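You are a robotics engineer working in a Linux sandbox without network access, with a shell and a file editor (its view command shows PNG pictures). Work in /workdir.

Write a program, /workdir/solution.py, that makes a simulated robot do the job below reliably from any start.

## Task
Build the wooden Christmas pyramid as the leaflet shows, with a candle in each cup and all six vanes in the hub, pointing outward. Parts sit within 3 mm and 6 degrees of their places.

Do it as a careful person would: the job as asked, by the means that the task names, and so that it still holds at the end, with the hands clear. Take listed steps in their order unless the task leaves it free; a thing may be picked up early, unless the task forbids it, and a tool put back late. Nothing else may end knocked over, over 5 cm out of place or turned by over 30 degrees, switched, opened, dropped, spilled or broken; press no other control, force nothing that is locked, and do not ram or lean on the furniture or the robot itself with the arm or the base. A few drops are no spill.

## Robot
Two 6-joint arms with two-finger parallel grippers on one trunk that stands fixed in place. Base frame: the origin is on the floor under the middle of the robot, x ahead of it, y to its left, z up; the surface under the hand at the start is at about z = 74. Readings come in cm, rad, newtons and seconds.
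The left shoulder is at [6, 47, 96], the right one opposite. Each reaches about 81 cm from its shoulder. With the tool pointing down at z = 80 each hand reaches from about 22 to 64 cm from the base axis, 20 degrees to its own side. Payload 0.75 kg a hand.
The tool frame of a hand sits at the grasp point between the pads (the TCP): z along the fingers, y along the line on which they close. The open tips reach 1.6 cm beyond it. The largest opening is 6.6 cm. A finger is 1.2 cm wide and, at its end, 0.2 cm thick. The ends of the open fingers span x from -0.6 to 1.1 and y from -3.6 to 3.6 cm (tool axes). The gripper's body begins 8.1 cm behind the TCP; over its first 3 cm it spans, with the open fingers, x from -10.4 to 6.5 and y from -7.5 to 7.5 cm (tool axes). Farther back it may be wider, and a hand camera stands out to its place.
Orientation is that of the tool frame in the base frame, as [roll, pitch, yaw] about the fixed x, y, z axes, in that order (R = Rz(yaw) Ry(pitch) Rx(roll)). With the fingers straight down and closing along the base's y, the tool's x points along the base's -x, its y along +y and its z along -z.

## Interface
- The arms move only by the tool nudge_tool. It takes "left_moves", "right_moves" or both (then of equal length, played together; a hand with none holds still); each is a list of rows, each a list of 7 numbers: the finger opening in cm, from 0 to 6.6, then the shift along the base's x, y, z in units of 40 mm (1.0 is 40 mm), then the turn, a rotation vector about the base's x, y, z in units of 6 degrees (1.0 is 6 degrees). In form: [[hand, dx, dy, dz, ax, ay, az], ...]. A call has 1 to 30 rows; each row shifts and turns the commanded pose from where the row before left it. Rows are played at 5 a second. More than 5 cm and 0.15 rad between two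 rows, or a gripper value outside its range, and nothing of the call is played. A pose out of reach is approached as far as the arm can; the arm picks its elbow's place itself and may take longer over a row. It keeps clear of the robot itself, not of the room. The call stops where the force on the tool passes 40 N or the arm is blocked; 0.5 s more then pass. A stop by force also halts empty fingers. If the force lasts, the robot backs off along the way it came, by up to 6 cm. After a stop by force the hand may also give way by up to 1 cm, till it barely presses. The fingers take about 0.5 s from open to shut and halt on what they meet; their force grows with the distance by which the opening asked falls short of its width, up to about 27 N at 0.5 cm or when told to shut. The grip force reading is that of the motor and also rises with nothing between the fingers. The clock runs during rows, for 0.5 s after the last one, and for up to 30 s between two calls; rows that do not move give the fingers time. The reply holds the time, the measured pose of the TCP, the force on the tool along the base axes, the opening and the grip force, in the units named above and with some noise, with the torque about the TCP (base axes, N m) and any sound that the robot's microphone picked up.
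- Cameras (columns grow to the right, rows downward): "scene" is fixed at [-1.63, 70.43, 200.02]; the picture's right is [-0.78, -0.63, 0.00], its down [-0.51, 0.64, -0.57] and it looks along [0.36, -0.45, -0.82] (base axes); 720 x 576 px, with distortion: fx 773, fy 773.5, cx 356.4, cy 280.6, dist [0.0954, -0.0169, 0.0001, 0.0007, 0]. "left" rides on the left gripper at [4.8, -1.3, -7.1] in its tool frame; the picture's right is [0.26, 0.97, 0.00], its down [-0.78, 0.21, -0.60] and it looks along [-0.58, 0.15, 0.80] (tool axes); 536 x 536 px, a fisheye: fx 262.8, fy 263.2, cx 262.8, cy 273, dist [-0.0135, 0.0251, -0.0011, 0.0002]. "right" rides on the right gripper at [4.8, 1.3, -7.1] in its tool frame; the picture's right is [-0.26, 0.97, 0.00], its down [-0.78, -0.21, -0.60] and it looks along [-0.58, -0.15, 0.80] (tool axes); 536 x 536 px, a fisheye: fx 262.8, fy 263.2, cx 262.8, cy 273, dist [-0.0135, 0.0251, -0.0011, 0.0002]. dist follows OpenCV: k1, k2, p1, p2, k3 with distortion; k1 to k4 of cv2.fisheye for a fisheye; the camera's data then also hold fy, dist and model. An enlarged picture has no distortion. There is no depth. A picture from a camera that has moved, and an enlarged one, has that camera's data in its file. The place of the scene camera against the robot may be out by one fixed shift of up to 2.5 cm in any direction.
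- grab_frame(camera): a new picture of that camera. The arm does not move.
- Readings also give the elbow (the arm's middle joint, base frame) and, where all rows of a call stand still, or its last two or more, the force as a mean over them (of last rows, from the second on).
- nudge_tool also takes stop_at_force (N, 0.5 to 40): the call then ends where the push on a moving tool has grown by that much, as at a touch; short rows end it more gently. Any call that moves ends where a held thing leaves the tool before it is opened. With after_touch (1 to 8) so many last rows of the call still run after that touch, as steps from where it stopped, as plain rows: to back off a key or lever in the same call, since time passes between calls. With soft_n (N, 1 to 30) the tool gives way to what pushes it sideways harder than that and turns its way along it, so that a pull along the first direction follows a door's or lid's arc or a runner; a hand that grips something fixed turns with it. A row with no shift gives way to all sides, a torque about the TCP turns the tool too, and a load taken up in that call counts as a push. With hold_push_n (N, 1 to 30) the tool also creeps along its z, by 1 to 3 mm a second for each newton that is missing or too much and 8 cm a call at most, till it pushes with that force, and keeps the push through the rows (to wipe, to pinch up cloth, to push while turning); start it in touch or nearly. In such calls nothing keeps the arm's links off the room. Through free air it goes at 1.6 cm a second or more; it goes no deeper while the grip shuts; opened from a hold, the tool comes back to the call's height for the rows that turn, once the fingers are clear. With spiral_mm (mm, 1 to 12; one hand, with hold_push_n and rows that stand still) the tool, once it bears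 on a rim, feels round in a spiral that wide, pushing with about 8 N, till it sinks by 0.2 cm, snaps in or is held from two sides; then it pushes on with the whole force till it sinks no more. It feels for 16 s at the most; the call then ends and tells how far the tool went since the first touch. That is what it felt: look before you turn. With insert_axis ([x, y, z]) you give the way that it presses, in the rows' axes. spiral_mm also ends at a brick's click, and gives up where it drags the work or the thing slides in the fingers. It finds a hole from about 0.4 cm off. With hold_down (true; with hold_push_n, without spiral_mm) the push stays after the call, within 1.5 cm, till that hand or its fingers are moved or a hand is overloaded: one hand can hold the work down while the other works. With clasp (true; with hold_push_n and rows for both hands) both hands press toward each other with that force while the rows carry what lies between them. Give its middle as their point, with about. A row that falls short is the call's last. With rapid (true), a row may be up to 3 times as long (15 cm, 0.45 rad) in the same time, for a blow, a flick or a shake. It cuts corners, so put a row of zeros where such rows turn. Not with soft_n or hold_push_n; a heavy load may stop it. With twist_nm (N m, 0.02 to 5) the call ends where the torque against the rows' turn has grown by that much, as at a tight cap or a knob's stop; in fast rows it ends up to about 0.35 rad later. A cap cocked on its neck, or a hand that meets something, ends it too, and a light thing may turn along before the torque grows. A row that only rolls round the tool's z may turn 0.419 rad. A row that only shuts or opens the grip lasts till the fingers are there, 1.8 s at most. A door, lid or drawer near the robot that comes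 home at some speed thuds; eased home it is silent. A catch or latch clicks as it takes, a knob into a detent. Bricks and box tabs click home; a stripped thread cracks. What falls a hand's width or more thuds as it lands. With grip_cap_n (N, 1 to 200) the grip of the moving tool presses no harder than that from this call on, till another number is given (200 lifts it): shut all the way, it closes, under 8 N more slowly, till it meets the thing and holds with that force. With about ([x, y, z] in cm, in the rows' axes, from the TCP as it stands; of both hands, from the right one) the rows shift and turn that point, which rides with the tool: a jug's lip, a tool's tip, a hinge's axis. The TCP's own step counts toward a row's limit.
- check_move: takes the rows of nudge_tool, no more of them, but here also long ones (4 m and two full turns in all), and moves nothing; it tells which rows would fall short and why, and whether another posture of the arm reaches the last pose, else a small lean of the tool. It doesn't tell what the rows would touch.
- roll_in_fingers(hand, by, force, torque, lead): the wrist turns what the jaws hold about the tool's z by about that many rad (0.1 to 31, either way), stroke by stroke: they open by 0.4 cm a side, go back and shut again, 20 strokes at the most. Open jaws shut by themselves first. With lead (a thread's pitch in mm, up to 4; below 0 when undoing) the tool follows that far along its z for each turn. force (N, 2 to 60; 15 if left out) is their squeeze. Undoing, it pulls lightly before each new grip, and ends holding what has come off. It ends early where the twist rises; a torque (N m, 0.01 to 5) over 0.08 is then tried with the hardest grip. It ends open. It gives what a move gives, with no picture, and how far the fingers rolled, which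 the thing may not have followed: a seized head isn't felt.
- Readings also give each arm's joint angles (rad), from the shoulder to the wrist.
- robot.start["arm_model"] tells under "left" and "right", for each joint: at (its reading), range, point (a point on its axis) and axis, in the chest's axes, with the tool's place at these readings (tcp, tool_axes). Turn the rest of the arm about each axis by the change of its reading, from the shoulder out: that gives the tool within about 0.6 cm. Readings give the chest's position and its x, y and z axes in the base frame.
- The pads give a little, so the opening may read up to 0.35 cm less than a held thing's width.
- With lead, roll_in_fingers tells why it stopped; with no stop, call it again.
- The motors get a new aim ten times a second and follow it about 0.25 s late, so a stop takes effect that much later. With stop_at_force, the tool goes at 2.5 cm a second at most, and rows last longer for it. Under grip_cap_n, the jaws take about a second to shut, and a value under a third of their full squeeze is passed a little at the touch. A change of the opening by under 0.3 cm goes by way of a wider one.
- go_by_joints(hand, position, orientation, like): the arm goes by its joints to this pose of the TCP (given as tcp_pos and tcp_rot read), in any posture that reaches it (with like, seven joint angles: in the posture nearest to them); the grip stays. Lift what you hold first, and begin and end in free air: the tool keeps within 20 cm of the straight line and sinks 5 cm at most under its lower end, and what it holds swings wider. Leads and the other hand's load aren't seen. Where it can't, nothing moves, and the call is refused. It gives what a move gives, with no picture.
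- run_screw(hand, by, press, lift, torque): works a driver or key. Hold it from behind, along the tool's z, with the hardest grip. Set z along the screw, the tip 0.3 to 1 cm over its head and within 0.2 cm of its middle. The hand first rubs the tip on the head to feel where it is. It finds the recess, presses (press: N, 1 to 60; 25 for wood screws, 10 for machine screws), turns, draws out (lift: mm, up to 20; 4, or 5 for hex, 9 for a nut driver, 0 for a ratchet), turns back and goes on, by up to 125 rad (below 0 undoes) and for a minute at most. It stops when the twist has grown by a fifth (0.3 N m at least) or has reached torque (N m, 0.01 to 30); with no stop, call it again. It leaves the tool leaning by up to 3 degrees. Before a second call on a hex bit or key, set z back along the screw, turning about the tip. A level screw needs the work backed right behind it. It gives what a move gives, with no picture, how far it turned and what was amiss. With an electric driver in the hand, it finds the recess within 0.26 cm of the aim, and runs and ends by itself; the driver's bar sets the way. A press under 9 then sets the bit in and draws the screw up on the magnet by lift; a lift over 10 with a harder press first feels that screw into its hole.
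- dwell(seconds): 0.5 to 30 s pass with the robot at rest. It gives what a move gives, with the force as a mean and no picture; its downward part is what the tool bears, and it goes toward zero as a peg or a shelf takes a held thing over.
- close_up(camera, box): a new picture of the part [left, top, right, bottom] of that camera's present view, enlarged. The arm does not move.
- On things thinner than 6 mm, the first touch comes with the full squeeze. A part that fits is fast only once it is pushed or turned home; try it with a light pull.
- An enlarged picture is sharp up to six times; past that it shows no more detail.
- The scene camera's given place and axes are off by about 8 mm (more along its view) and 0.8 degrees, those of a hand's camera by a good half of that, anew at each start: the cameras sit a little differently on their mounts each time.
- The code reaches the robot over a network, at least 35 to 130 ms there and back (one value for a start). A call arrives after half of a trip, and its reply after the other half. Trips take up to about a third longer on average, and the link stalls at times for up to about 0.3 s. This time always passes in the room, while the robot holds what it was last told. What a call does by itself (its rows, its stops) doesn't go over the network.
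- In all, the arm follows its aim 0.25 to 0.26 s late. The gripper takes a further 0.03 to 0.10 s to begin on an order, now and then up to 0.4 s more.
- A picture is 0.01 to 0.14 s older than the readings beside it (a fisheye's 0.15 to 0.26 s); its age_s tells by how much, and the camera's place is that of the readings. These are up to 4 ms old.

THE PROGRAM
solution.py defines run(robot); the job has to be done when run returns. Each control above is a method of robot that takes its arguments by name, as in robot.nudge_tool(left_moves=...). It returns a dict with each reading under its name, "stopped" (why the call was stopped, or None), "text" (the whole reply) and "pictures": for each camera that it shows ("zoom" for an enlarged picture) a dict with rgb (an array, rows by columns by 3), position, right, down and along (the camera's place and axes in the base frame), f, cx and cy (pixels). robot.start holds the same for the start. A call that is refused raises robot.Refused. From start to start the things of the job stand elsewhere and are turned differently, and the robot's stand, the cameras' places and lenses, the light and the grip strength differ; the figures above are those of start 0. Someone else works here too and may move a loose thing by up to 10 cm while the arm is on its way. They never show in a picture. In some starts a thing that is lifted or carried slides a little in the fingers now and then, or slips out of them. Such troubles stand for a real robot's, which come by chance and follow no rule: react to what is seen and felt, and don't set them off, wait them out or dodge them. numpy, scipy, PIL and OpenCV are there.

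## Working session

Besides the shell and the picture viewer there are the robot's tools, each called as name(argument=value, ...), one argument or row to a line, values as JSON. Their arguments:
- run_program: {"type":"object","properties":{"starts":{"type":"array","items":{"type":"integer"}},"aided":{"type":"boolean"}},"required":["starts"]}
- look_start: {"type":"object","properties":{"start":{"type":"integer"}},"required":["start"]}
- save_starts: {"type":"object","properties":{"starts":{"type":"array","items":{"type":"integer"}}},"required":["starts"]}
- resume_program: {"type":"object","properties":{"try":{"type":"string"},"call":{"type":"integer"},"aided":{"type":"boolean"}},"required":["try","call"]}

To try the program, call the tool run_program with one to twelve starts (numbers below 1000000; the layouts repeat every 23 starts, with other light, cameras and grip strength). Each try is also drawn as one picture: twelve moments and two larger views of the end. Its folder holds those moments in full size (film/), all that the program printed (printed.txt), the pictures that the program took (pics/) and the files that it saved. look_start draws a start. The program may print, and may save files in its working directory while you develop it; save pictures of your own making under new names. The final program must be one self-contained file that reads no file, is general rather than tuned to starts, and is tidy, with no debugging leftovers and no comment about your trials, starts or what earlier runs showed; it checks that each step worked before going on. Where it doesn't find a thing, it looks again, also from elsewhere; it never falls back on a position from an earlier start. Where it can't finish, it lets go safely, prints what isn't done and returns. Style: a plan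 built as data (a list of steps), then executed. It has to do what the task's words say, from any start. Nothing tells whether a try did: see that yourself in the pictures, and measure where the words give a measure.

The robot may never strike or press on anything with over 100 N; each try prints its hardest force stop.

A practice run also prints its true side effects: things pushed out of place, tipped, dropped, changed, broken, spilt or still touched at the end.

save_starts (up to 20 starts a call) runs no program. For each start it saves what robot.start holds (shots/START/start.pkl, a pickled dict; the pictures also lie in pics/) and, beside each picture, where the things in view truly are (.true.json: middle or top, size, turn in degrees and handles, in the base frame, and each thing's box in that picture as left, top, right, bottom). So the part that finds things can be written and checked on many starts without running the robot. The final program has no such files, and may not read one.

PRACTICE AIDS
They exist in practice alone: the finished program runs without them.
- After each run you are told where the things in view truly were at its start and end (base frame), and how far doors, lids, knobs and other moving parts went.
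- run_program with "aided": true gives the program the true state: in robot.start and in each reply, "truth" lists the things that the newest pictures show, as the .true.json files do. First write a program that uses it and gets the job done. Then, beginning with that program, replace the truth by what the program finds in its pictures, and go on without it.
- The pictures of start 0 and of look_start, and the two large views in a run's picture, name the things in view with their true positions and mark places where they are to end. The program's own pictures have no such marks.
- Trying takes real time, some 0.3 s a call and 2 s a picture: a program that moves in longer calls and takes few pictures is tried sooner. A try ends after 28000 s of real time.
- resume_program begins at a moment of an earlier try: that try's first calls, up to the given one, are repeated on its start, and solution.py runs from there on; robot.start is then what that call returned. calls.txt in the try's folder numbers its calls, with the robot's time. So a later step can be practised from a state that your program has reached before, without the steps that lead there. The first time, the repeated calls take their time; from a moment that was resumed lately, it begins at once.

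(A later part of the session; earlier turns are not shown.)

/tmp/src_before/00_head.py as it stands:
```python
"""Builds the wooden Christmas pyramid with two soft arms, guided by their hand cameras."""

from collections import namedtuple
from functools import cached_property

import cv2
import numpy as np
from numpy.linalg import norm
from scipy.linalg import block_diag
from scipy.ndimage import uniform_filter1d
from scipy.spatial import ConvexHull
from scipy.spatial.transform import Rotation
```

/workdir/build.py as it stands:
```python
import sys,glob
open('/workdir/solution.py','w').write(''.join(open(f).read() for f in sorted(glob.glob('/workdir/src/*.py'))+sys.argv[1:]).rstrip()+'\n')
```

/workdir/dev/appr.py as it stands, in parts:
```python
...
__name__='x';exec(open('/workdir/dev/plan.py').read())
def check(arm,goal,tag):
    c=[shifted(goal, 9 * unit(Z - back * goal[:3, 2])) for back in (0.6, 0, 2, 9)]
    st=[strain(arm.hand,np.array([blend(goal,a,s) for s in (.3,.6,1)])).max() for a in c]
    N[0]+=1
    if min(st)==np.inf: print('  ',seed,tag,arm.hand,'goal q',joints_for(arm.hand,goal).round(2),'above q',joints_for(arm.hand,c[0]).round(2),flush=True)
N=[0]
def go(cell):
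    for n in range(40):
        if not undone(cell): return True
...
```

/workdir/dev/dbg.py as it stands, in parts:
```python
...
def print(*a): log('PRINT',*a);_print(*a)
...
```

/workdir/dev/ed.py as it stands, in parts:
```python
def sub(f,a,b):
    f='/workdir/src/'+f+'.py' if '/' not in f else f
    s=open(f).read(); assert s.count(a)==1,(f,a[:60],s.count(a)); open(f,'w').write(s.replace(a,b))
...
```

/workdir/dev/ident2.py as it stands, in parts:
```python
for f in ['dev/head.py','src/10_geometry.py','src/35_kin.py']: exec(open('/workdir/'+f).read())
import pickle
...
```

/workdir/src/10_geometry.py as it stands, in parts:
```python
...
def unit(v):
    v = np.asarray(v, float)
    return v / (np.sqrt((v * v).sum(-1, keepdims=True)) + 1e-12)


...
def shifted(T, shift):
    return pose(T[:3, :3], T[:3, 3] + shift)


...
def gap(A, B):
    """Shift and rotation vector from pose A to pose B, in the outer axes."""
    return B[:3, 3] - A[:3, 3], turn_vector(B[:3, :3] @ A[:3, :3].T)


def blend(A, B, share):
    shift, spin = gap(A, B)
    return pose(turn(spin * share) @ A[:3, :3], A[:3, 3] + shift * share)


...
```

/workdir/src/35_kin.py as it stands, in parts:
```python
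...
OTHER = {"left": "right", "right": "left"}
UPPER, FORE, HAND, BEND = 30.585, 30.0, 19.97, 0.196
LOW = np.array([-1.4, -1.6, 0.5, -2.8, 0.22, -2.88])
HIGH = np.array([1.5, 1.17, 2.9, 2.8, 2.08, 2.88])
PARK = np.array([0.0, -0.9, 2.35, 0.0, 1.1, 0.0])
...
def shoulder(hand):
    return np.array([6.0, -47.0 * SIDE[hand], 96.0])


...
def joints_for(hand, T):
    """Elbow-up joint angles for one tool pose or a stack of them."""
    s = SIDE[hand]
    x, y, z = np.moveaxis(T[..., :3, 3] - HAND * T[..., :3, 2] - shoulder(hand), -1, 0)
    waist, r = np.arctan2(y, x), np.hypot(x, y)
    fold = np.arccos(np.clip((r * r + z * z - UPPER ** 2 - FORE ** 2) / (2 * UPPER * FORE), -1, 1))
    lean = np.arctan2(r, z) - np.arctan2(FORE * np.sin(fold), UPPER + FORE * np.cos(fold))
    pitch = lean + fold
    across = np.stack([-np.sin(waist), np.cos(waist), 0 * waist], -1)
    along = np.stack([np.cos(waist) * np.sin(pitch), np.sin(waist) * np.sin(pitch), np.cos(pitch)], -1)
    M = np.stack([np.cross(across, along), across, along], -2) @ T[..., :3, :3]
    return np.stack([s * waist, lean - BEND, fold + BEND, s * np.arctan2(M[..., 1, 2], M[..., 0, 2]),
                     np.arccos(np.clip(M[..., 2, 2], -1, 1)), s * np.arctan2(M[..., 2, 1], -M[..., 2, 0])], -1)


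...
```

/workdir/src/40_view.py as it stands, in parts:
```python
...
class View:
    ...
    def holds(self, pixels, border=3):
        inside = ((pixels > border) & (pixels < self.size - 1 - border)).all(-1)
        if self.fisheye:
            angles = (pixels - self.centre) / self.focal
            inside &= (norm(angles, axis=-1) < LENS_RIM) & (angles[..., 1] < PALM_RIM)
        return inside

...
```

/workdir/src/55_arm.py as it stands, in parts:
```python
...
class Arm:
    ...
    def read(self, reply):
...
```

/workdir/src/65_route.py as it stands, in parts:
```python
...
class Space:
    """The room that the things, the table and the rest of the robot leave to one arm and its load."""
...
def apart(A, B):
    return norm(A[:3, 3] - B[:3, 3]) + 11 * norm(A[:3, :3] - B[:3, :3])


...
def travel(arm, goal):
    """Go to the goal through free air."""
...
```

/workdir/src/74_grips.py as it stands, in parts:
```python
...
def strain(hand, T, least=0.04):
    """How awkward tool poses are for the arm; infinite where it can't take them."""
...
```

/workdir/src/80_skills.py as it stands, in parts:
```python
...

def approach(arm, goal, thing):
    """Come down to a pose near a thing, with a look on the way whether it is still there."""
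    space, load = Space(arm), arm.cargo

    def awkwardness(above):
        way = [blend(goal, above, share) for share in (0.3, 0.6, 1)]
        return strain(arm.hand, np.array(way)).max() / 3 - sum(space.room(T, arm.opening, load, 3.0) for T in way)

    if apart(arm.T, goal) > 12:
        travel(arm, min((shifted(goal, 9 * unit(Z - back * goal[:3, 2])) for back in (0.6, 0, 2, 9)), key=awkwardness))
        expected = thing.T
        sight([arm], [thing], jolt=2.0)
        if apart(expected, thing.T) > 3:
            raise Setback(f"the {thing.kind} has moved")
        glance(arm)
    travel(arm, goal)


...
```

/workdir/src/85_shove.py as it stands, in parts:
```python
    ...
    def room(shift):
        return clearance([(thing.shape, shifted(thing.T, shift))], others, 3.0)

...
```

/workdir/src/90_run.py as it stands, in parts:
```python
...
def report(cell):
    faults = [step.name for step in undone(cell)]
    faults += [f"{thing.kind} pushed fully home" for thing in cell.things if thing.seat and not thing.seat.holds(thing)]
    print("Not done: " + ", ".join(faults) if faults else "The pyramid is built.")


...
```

```bash
cd /workdir && cat dev/ed.py && grep -n "joints_for\|slack(" src/*.py && python3 - <<'EOF'
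import re
def sub(f,a,b):
    p='/workdir/src/'+f; s=open(p).read(); assert s.count(a)==1,(f,a,s.count(a)); open(p,'w').write(s.replace(a,b))
sub('80_skills.py','''def approach(arm, goal, thing):
    """Come down to a pose near a thing, with a look on the way whether it is still there."""
    space, load = Space(arm), arm.cargo

    def awkwardness(above):
        way = [blend(goal, above, share) for share in (0.3, 0.6, 1)]
        return strain(arm.hand, np.array(way)).max() / 3 - sum(space.room(T, arm.opening, load, 3.0) for T in way)

    if apart(arm.T, goal) > 12:
        travel(arm, min((shifted(goal, 9 * unit(Z - back * goal[:3, 2])) for back in (0.6, 0, 2, 9)), key=awkwardness))
''','''def lookout(arm, goal):
    """A pose within reach a little above or behind the goal, with a roomy way between the two."""
    space, load, inward = Space(arm), arm.cargo, unit(shoulder(arm.hand) - goal[:3, 3]) * [1, 1, 0]

    def awkwardness(above):
        way = [blend(goal, above, share) for share in (0.3, 0.6, 1)]
        return strain(arm.hand, np.array(way)).max() / 3 - sum(space.room(T, arm.opening, load, 3.0) for T in way)

    for length, nearer in ((9, 0), (9, 0.4), (9, 0.8), (5, 0.8)):
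        ways = [unit(Z - back * goal[:3, 2] + nearer * inward) for back in (0.6, 0, 2, 9)]
        above = min((shifted(goal, length * way) for way in ways), key=awkwardness)
        if awkwardness(above) < np.inf:
            return above
    return goal


def approach(arm, goal, thing):
    """Come down to a pose near a thing, with a look on the way whether it is still there."""
    if apart(arm.T, goal) > 12:
        travel(arm, lookout(arm, goal))
''')
sub('35_kin.py','''    """Elbow-up joint angles for one tool pose or a stack of them."""
''','''    """Elbow-up joint angles for one tool pose or a stack of them; never a straight elbow, which could snap over."""
''')
sub('35_kin.py','''    fold = np.arccos(np.clip((r * r + z * z - UPPER ** 2 - FORE ** 2) / (2 * UPPER * FORE), -1, 1))
''','''    fold = np.arccos(np.clip((r * r + z * z - UPPER ** 2 - FORE ** 2) / (2 * UPPER * FORE), -1, np.cos(LEAST_FOLD)))
''')
sub('35_kin.py','''UPPER, FORE, HAND, BEND = 30.585, 30.0, 19.97, 0.196
''','''UPPER, FORE, HAND, BEND = 30.585, 30.0, 19.97, 0.196
LEAST_FOLD = 0.25
''')
sub('90_run.py','''    faults += [f"{thing.kind} pushed fully home" for thing in cell.things if thing.seat and not thing.seat.holds(thing)]
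''','''    pressed = [thing for thing in cell.things if thing.seat and thing.nudges]
    faults += [f"{thing.kind} pushed fully home" for thing in pressed if not thing.seat.holds(thing)]
''')
EOF
grep -n "nudges" src/*.py; cat src/85_shove.py; cat dev/lib.py | head -20
```

```text
def sub(f,a,b):
    f='/workdir/src/'+f+'.py' if '/' not in f else f
    s=open(f).read(); assert s.count(a)==1,(f,a[:60],s.count(a)); open(f,'w').write(s.replace(a,b))
def cut(f,a,b,new):
    f='/workdir/src/'+f+'.py' if '/' not in f else f;s=open(f).read();i=s.index(a);j=s.index(b,i) if b else len(s);open(f,'w').write(s[:i]+new+s[j:])
src/35_kin.py:46:def joints_for(hand, T):
src/35_kin.py:61:def slack(q):
src/37_body.py:45:    _, joints, axes = chain(hand, joints_for(hand, T))
src/55_arm.py:61:        q = joints_for(self.hand, shifted(T @ inverse(twist(self.wobble)), -self.footing)) - self.offsets
src/65_route.py:52:    trees = [[[joints_for(hand, T)]] for T, _ in ends]
src/65_route.py:59:        q = joints_for(hand, shifted(T, 4 * Z - 2.5 * T[:3, 2] * (attempt % 4 < 2)))
src/72_survey.py:17:        if slack(joints_for(arm.hand, T)) > 0 and find_route(arm, T):
src/74_grips.py:71:    q = joints_for(hand, T)
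src/74_grips.py:72:    spare = slack(q)
src/80_skills.py:220:        if self.offset() > 2.5 or slack(joints_for(self.arm.hand, self.tool_at(mouth))) < -0.05:
src/85_shove.py:22:        costs -= slack(joints_for(hand, tools))
src/45_belief.py:81:        self.found, self.handled, self.failures, self.nudges = False, False, [], 0
src/78_look.py:112:    if not thing.seat.holds(thing) and thing.nudges < 2:
src/80_skills.py:288:    thing.nudges += 1
src/85_shove.py:138:    least, best = cost(here) - gain - base.nudges, None
src/85_shove.py:157:    base.nudges += 1
src/90_run.py:140:    pressed = [thing for thing in cell.things if thing.seat and thing.nudges]
# ---------------------------------------------------------------- bringing things into reach

def reach(point):
    return min(norm((point - shoulder(hand))[:2]) for hand in SIDE)


def plan_shove(cell, movers, point, motion, length):
    """An arm and its tool poses that come down behind a point of the first mover and push it along; or None.

    The motion gives the movers' displacement for each share of the way, which is so many cm long.
    Where the arm can't reach behind a loose part, the fingertips come down on its far edge and drag it.
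    """
    lead, step, tilts, options = 28, 0.25, np.arange(70) * DEG, []
    track = [place(motion(k * step / length), point) for k in range(-lead, int(length / step) + 1)]
    before, after = [thing.body for thing in movers], [(movers[0].shape, motion(1) @ movers[0].T)]

    def easiest(hand, spot):
        x, y, _ = spot - shoulder(hand)
        heading = about_z(np.arctan2(y, x))
        tools = np.array([pose(heading @ about_y(np.pi - tilt), spot) for tilt in tilts]) @ pose(p=-FINGERTIP)
        costs = strain(hand, np.array([tools, pose(p=LIFT * Z) @ tools]), -0.02).max(0) + tilts ** 2
        costs -= slack(joints_for(hand, tools))
        return tools[costs.argmin()], costs.min()

    def last_clear(tools, bodies, margin):
        clear = (k for k in reversed(range(len(tools))) if clearance(finger_bodies(tools[k], 0), bodies, 1) > margin)
        return next(clear, 0)

    for arm in cell.arms.values():
        tools, costs = zip(*(easiest(arm.hand, spot) for spot in track))
        first, last = last_clear(tools[:lead], before, 0.45), last_clear(tools, after, 0)
        space = Space(arm, movers, False)
        if not movers[0].seat:
            first = max(first, np.isfinite(costs).argmax())
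        if not arm.held and 0 < first < last and all(space.room(T, 0) > 0.1 for T in tools[first:last:3]):
            stroke = [*tools[first:last:2], tools[last], tools[last], tools[max(last - 3, first)]]
            options.append((max(costs[first:]), arm, stroke))
    return next((option[1:] for option in sorted(options, key=lambda option: option[0]) if option[0] < np.inf), None)


def shove(arm, tools, thing):
    park(arm.partner)
    arm.opening, expected = 0.0, thing.T
    approach(arm, shifted(tools[0], LIFT * Z), thing)
    sight([arm], [thing])
    if apart(expected, thing.T) > 2:
        raise Setback(f"the {thing.kind} has moved")
    arm.glide(shifted(tools[0], 1.3 * Z), 0.6)
    clear = lower(arm, lambda h: shifted(tools[0], h * Z), lambda: -arm.miss(tools[0])[2], 0.2, 0.35)
    arm.follow([shifted(T, 0 if clear else (-arm.miss(tools[0])[2] - 0.3) * Z) for T in tools], False)
    arm.glide(shifted(tools[-1], LIFT * Z), 0.6)


def turned_seats(seats):
    """For each arm, the free slot that the least turn of the hub would bring to face it."""
    def facing(seat, hand):
        x, y, _ = unplace(seat.T, shoulder(hand)) + SLOTS[0][:3, 3]
        return seat._replace(spin=np.arctan2(y, x))

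    nearest = [min((facing(seat, hand) for seat in seats), key=lambda seat: abs(seat.spin)) for hand in SIDE]
    return [seat for seat in nearest if abs(seat.spin) > 15 * DEG]


def turn_hub(cell, hub, spin):
    """Turn the hub by pushing against the neck of a vane that is in it."""
    def motion(share):
        return pose(about_z(share * spin), hub.middle) @ pose(p=-hub.middle)

    vanes = [vane for vane in cell.all("vane") if vane.seat]
    for vane in sorted(vanes, key=lambda vane: reach(place(motion(0.5), vane.middle))):
        plan = plan_shove(cell, [vane, *vanes], place(vane.T, [3.8, 0, -0.5]), motion, 7.2 * abs(spin))
        if plan:
            shove(*plan, vane)
            hub.local = hub.local @ pose(about_z(spin))
            hub.loosen(0, [0.02, 0.02, 0.08], hub.T)
            sight(plan[:1], [vane, hub], np.vstack([place(thing.T, thing.shape.corners) for thing in (vane, hub)]))
            return
    raise Setback("no way to turn the hub")


def rake(cell, thing):
    """Push a part for which there is no grip to where it lies nearer and freer."""
    others, options = cell.bodies([thing]), []

    def room(shift):
        return clearance([(thing.shape, shifted(thing.T, shift))], others, 3.0)

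    for shift in ring(40) * RANDOM.uniform(3, 9, (40, 1)):
        goal = thing.middle + shift
        if cell.inland(goal) > 8 and all(room(share * shift) > min(room(0), 0.3) - 0.1 for share in shares(1, 0.15)):
            options.append((max(reach(goal) - 50, 0) - room(shift), shift))
    point = np.r_[thing.middle[:2], TABLE + max(headroom([thing.body]), 0) + 0.6]
    for _, shift in sorted(options, key=lambda option: option[0]):
        plan = plan_shove(cell, [thing], point, lambda share: pose(p=share * shift), norm(shift))
        if plan:
            shove(*plan, thing)
            thing.lay(shifted(thing.T, shift), 1.0)
            look_for(cell, thing)
            return
    raise Lost(thing)


def dragged(T, cup, shift):
    """The base's pose once its middle has been drawn by a shift; it swings round behind the cup that is pulled."""
    for _ in range(8):
        T = pose(about_z(np.cross(T[:3, :3] @ cup, shift / 8)[2] / BASE_RADIUS ** 2) @ T[:3, :3], T[:3, 3] + shift / 8)
    return T


def plan_slide(cell, cup, goal):
    """An arm, a grip and a hold on this cup with which the base can be drawn to the goal; or None."""
    base, options = cell.all("base")[0], []
    for arm, grip, T in product(cell.arms.values(), GRIPS["base"], SYMMETRIES["candle"]):
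        hold = pose(p=cup) @ T @ grip.T
        tools = np.array([backed(at @ hold, distance) for at in (base.T, goal) for distance in (0, STANDOFF)])
        options.append((strain(arm.hand, tools).max() + grip.cost, arm, grip, hold, tools))
    for cost, arm, grip, hold, tools in sorted(options, key=lambda option: option[0]):
        space = Space(arm, partner=False)
        if cost < np.inf and not arm.held and all(space.room(T, grip.gape) > need for T, need in zip(tools, (0.15, 2))):
            return arm, grip, hold, goal
    return None


def easier_stand(cell, part, choices, gain):
    """A short slide of the base that eases the hardest of the choices of seats by that gain; or None.

    Slides towards the robot come first; any other one has to be worth a surcharge.
    """
    base = cell.all("base")[0]
    here, others = base.T, [thing.body for thing in cell.things if base not in thing.stack]

    def cost(T):
        base.local = T
        worst = max(Transfer(cell, part, seats).seating()[0] for seats in choices)
        base.local = here
        return min(worst, 6 + reach(T[:3, 3]) / 2)

    least, best = cost(here) - gain - base.nudges, None
    slides = [*product((4.0, 8, 12), (180, 140, 220), [0]), *RANDOM.uniform([1, 0, 2.5], [12, 360, 2.5], (120, 3))]
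    for (distance, heading, surcharge), cup in product(slides, CUPS):
        T = dragged(here, cup, gap(here, base.origin)[0] * [1, 1, 0] + distance * about_z(heading * DEG)[:, 0])
        price = surcharge + 0.3 * max(distance - 4.0, 0) + 0.02 * max(reach(place(here, cup)) - 55, 0)
        way = [(base.shape, blend(here, T, share)) for share in (0.3, 0.6, 1)]
        if least > price + 0.8 and cell.inland(T[:3, 3]) > 13 and clearance(way, others, 1.0) > 0.8:
            price += cost(T)
            plan = price < least and plan_slide(cell, cup, T)
            least, best = (price, plan) if plan else (least, best)
    return best


def slide_base(arm, grip, hold, goal):
    """Draw the base to a pose, aiming past it by as much as the soft joints give."""
    base, beyond = arm.cell.all("base")[0], np.zeros(3)
    park(arm.partner)
    close_on(arm, grip, base, hold)
    hold = inverse(base.T) @ arm.T
    base.nudges += 1
    try:
        for _ in range(4):
            if norm(arm.miss(goal @ hold)) > 0.35:
                arm.glide(shifted(goal @ hold, beyond), 0.3, False)
                beyond += 0.8 * arm.miss(goal @ hold) * [1, 1, 0]
    finally:
        base.lay(arm.T @ inverse(hold), 0.3)
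        base.loosen(0, 0.1 * Z, pose(p=place(arm.T, PINCH)))
    let_go(arm, grip.gape)
    sight([arm], [base], jolt=2.0)


import glob,os,sys,pickle,json,time
os.environ.setdefault('OPENBLAS_NUM_THREADS','1')
for _f in sorted(glob.glob('/workdir/src/*.py')): exec(compile(open(_f).read(),_f,'exec'))
np.set_printoptions(precision=3,suppress=True,linewidth=200)
```

```bash
cd /workdir && python3 - <<'EOF'
s=open('dev/appr.py').read()
a=s.index('def check');b=s.index('N=[0]')
s=s[:a]+'''def check(arm,goal,tag):
    c=[shifted(goal, 9 * unit(Z - back * goal[:3, 2])) for back in (0.6, 0, 2, 9)]
    st=[strain(arm.hand,np.array([blend(goal,a,s) for s in (.3,.6,1)])).max() for a in c]
    N[0]+=1
    if min(st)==np.inf:
        L=lookout(arm,goal)
        print('  ',seed,tag,arm.hand,'q',joints_for(arm.hand,goal)[[1,2,4]].round(2),'->',joints_for(arm.hand,L)[[1,2,4]].round(2),gap(goal,L)[0].round(1),flush=True)
'''+s[b:]
open('dev/appr.py','w').write(s)
EOF
for a in 0 12; do (OMP_NUM_THREADS=1 timeout 500 python3 dev/appr.py $a $((a+11)) > /tmp/appr$a.txt 2>&1 &) ; done; rm -f /tmp/appr6.txt /tmp/appr18.txt; sleep 5; while pgrep -f dev/appr.py >/dev/null; do sleep 5; done; cat /tmp/appr0.txt /tmp/appr12.txt
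```

```text
   0 vane pass left q [0.34 1.37 1.8 ] -> [0.22 1.27 2.  ] [-2.8  1.8  8.4]
0 True [36]
   1 vane seat left q [0.66 0.77 1.37] -> [0.58 0.61 1.6 ] [-2.3  2.4  8.4]
   1 vane seat left q [0.65 0.78 1.36] -> [0.58 0.62 1.6 ] [-2.3  2.4  8.4]
   1 vane seat left q [0.65 0.78 1.36] -> [0.58 0.62 1.6 ] [-2.3  2.4  8.4]
   1 vane seat left q [0.65 0.78 1.36] -> [0.58 0.62 1.6 ] [-2.3  2.4  8.4]
   1 vane seat left q [0.65 0.78 1.36] -> [0.58 0.62 1.6 ] [-2.3  2.4  8.4]
   1 vane seat left q [0.65 0.78 1.36] -> [0.58 0.62 1.6 ] [-2.3  2.4  8.4]
1 True [72]
   2 vane pass left q [0.41 1.26 1.77] -> [0.29 1.16 1.98] [-2.8  1.9  8.4]
2 True [107]
   3 spindle seat left q [0.29 1.01 1.58] -> [0.32 0.65 1.9 ] [-2.2  2.3  8.4]
   3 vane seat left q [0.46 1.06 1.62] -> [0.38 0.92 1.85] [-2.1  2.6  8.4]
   3 vane seat left q [0.61 0.81 1.72] -> [0.55 0.62 1.97] [-2.4  2.3  8.4]
   3 vane pick right q [1.01 1.04 1.9 ] -> [0.75 1.24 1.95] [-2.2 -2.2  8.4]
3 True [140]
   4 spindle seat left q [0.53 0.71 1.39] -> [0.38 0.69 1.55] [-4.2  3.5  7.1]
   4 vane seat left q [0.65 0.75 1.59] -> [0.6  0.55 1.84] [-2.5  2.2  8.4]
   4 vane seat left q [0.61 0.82 1.54] -> [0.55 0.64 1.78] [-2.6  2.1  8.4]
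   4 vane seat left q [0.66 0.82 1.51] -> [0.57 0.71 1.7 ] [-2.7  1.9  8.4]
   4 vane seat left q [0.61 0.82 1.54] -> [0.55 0.64 1.78] [-2.6  2.1  8.4]
4 True [174]
   5 spindle seat left q [0.49 0.77 1.35] -> [0.44 0.56 1.61] [-3.1  3.1  7.9]
   5 vane seat left q [0.6  0.84 1.53] -> [0.53 0.68 1.77] [-2.3  2.4  8.4]
   5 vane seat left q [0.58 0.87 1.51] -> [0.51 0.71 1.75] [-2.3  2.4  8.4]
   5 vane seat left q [0.71 0.69 1.62] -> [0.47 0.86 1.68] [-3.6  4.3  7. ]
5 True [206]
7 True [241]
8 True [275]
9 True [310]
   12 crossbar seat left q [0.78 0.69 1.49] -> [0.66 0.63 1.65] [-2.6  2.1  8.4]
   12 vane seat left q [0.73 0.76 1.47] -> [0.62 0.69 1.63] [-2.3  2.4  8.4]
12 True [34]
14 False [46]
   15 vane seat left q [0.67 0.76 1.5 ] -> [0.59 0.6  1.73] [-2.6  2.1  8.4]
   15 vane seat left q [0.76 0.64 1.57] -> [0.5  0.86 1.62] [-4.8  3.   7. ]
15 True [84]
   16 crossbar seat left q [0.7  0.76 1.41] -> [0.6  0.66 1.61] [-2.4  2.3  8.4]
   16 vane seat left q [0.76 0.71 1.49] -> [0.65 0.64 1.65] [-2.5  2.2  8.4]
16 True [119]
17 True [156]
   18 crossbar seat left q [0.6  0.89 1.51] -> [0.51 0.77 1.72] [-2.7  1.9  8.4]
   18 vane seat left q [0.57 0.89 1.56] -> [0.5  0.73 1.79] [-2.8  1.9  8.4]
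   18 vane seat left q [0.61 0.86 1.55] -> [0.52 0.73 1.77] [-2.5  2.2  8.4]
   18 vane pick right q [1.11 0.8  1.95] -> [0.83 1.06 1.97] [-2.1 -2.4  8.4]
18 True [190]
   19 vane seat left q [0.66 0.77 1.37] -> [0.59 0.61 1.6 ] [-2.4  2.3  8.4]
   19 vane seat left q [0.66 0.77 1.37] -> [0.58 0.61 1.6 ] [-2.4  2.3  8.4]
   19 vane pass right q [0.59 0.99 1.64] -> [0.47 0.91 1.82] [-2.7 -2.   8.4]
   19 vane seat left q [0.66 0.77 1.37] -> [0.58 0.61 1.6 ] [-2.4  2.3  8.4]
19 True [227]
20 True [263]
21 False [276]
   22 vane seat left q [0.7  0.75 1.46] -> [0.61 0.63 1.65] [-2.8  1.9  8.4]
   22 vane seat left q [0.76 0.72 1.49] -> [0.65 0.64 1.65] [-2.8  1.9  8.4]
22 True [314]
```

```bash
cd /workdir && python3 build.py && python3 -c "import solution" && (python3 -m pyflakes solution.py 2>/dev/null; true) && diff bak/solution_040.py solution.py; awk 'length>120' solution.py | wc -l; md5sum solution.py; cp solution.py bak/solution_048.py; rm -rf bak/src_j; cp -r src bak/src_j; cat src/00_head.py
```

```text
397a398
> LEAST_FOLD = 0.25
439c440
<     """Elbow-up joint angles for one tool pose or a stack of them."""
---
>     """Elbow-up joint angles for one tool pose or a stack of them; never a straight elbow, which could snap over."""
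443c444
<     fold = np.arccos(np.clip((r * r + z * z - UPPER ** 2 - FORE ** 2) / (2 * UPPER * FORE), -1, 1))
---
>     fold = np.arccos(np.clip((r * r + z * z - UPPER ** 2 - FORE ** 2) / (2 * UPPER * FORE), -1, np.cos(LEAST_FOLD)))
1859,1861c1860,1862
< def approach(arm, goal, thing):
<     """Come down to a pose near a thing, with a look on the way whether it is still there."""
<     space, load = Space(arm), arm.cargo
---
> def lookout(arm, goal):
>     """A pose within reach a little above or behind the goal, with a roomy way between the two."""
>     space, load, inward = Space(arm), arm.cargo, unit(shoulder(arm.hand) - goal[:3, 3]) * [1, 1, 0]
1866a1868,1877
>     for length, nearer in ((9, 0), (9, 0.4), (9, 0.8), (5, 0.8)):
>         ways = [unit(Z - back * goal[:3, 2] + nearer * inward) for back in (0.6, 0, 2, 9)]
>         above = min((shifted(goal, length * way) for way in ways), key=awkwardness)
>         if awkwardness(above) < np.inf:
>             return above
>     return goal
> 
> 
> def approach(arm, goal, thing):
>     """Come down to a pose near a thing, with a look on the way whether it is still there."""
1868c1879
<         travel(arm, min((shifted(goal, 9 * unit(Z - back * goal[:3, 2])) for back in (0.6, 0, 2, 9)), key=awkwardness))
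---
>         travel(arm, lookout(arm, goal))
2450c2461,2462
<     faults += [f"{thing.kind} pushed fully home" for thing in cell.things if thing.seat and not thing.seat.holds(thing)]
---
>     pressed = [thing for thing in cell.things if thing.seat and thing.nudges]
>     faults += [f"{thing.kind} pushed fully home" for thing in pressed if not thing.seat.holds(thing)]
0
1bbc81caf04f7671a587a0feff1af371  solution.py
"""Builds the wooden Christmas pyramid with two soft arms, guided by their hand cameras.

PLAN lists the leaflet's steps. The robot first surveys the table and fits models of the parts to its pictures;
one Kalman filter holds the places of all things together with the errors of the arms and the cameras.
For each step it plans a chain of grips, carries the part to its seat, inserts it while the other hand watches,
and checks that it sits right. After a setback it frees its hands, looks again and plans anew.
"""

from collections import Counter, namedtuple
from contextlib import suppress
from functools import cached_property
from itertools import product

import cv2
import numpy as np
from numpy.linalg import norm
from scipy.linalg import block_diag
from scipy.ndimage import uniform_filter1d
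from scipy.spatial import ConvexHull
from scipy.spatial.transform import Rotation
```

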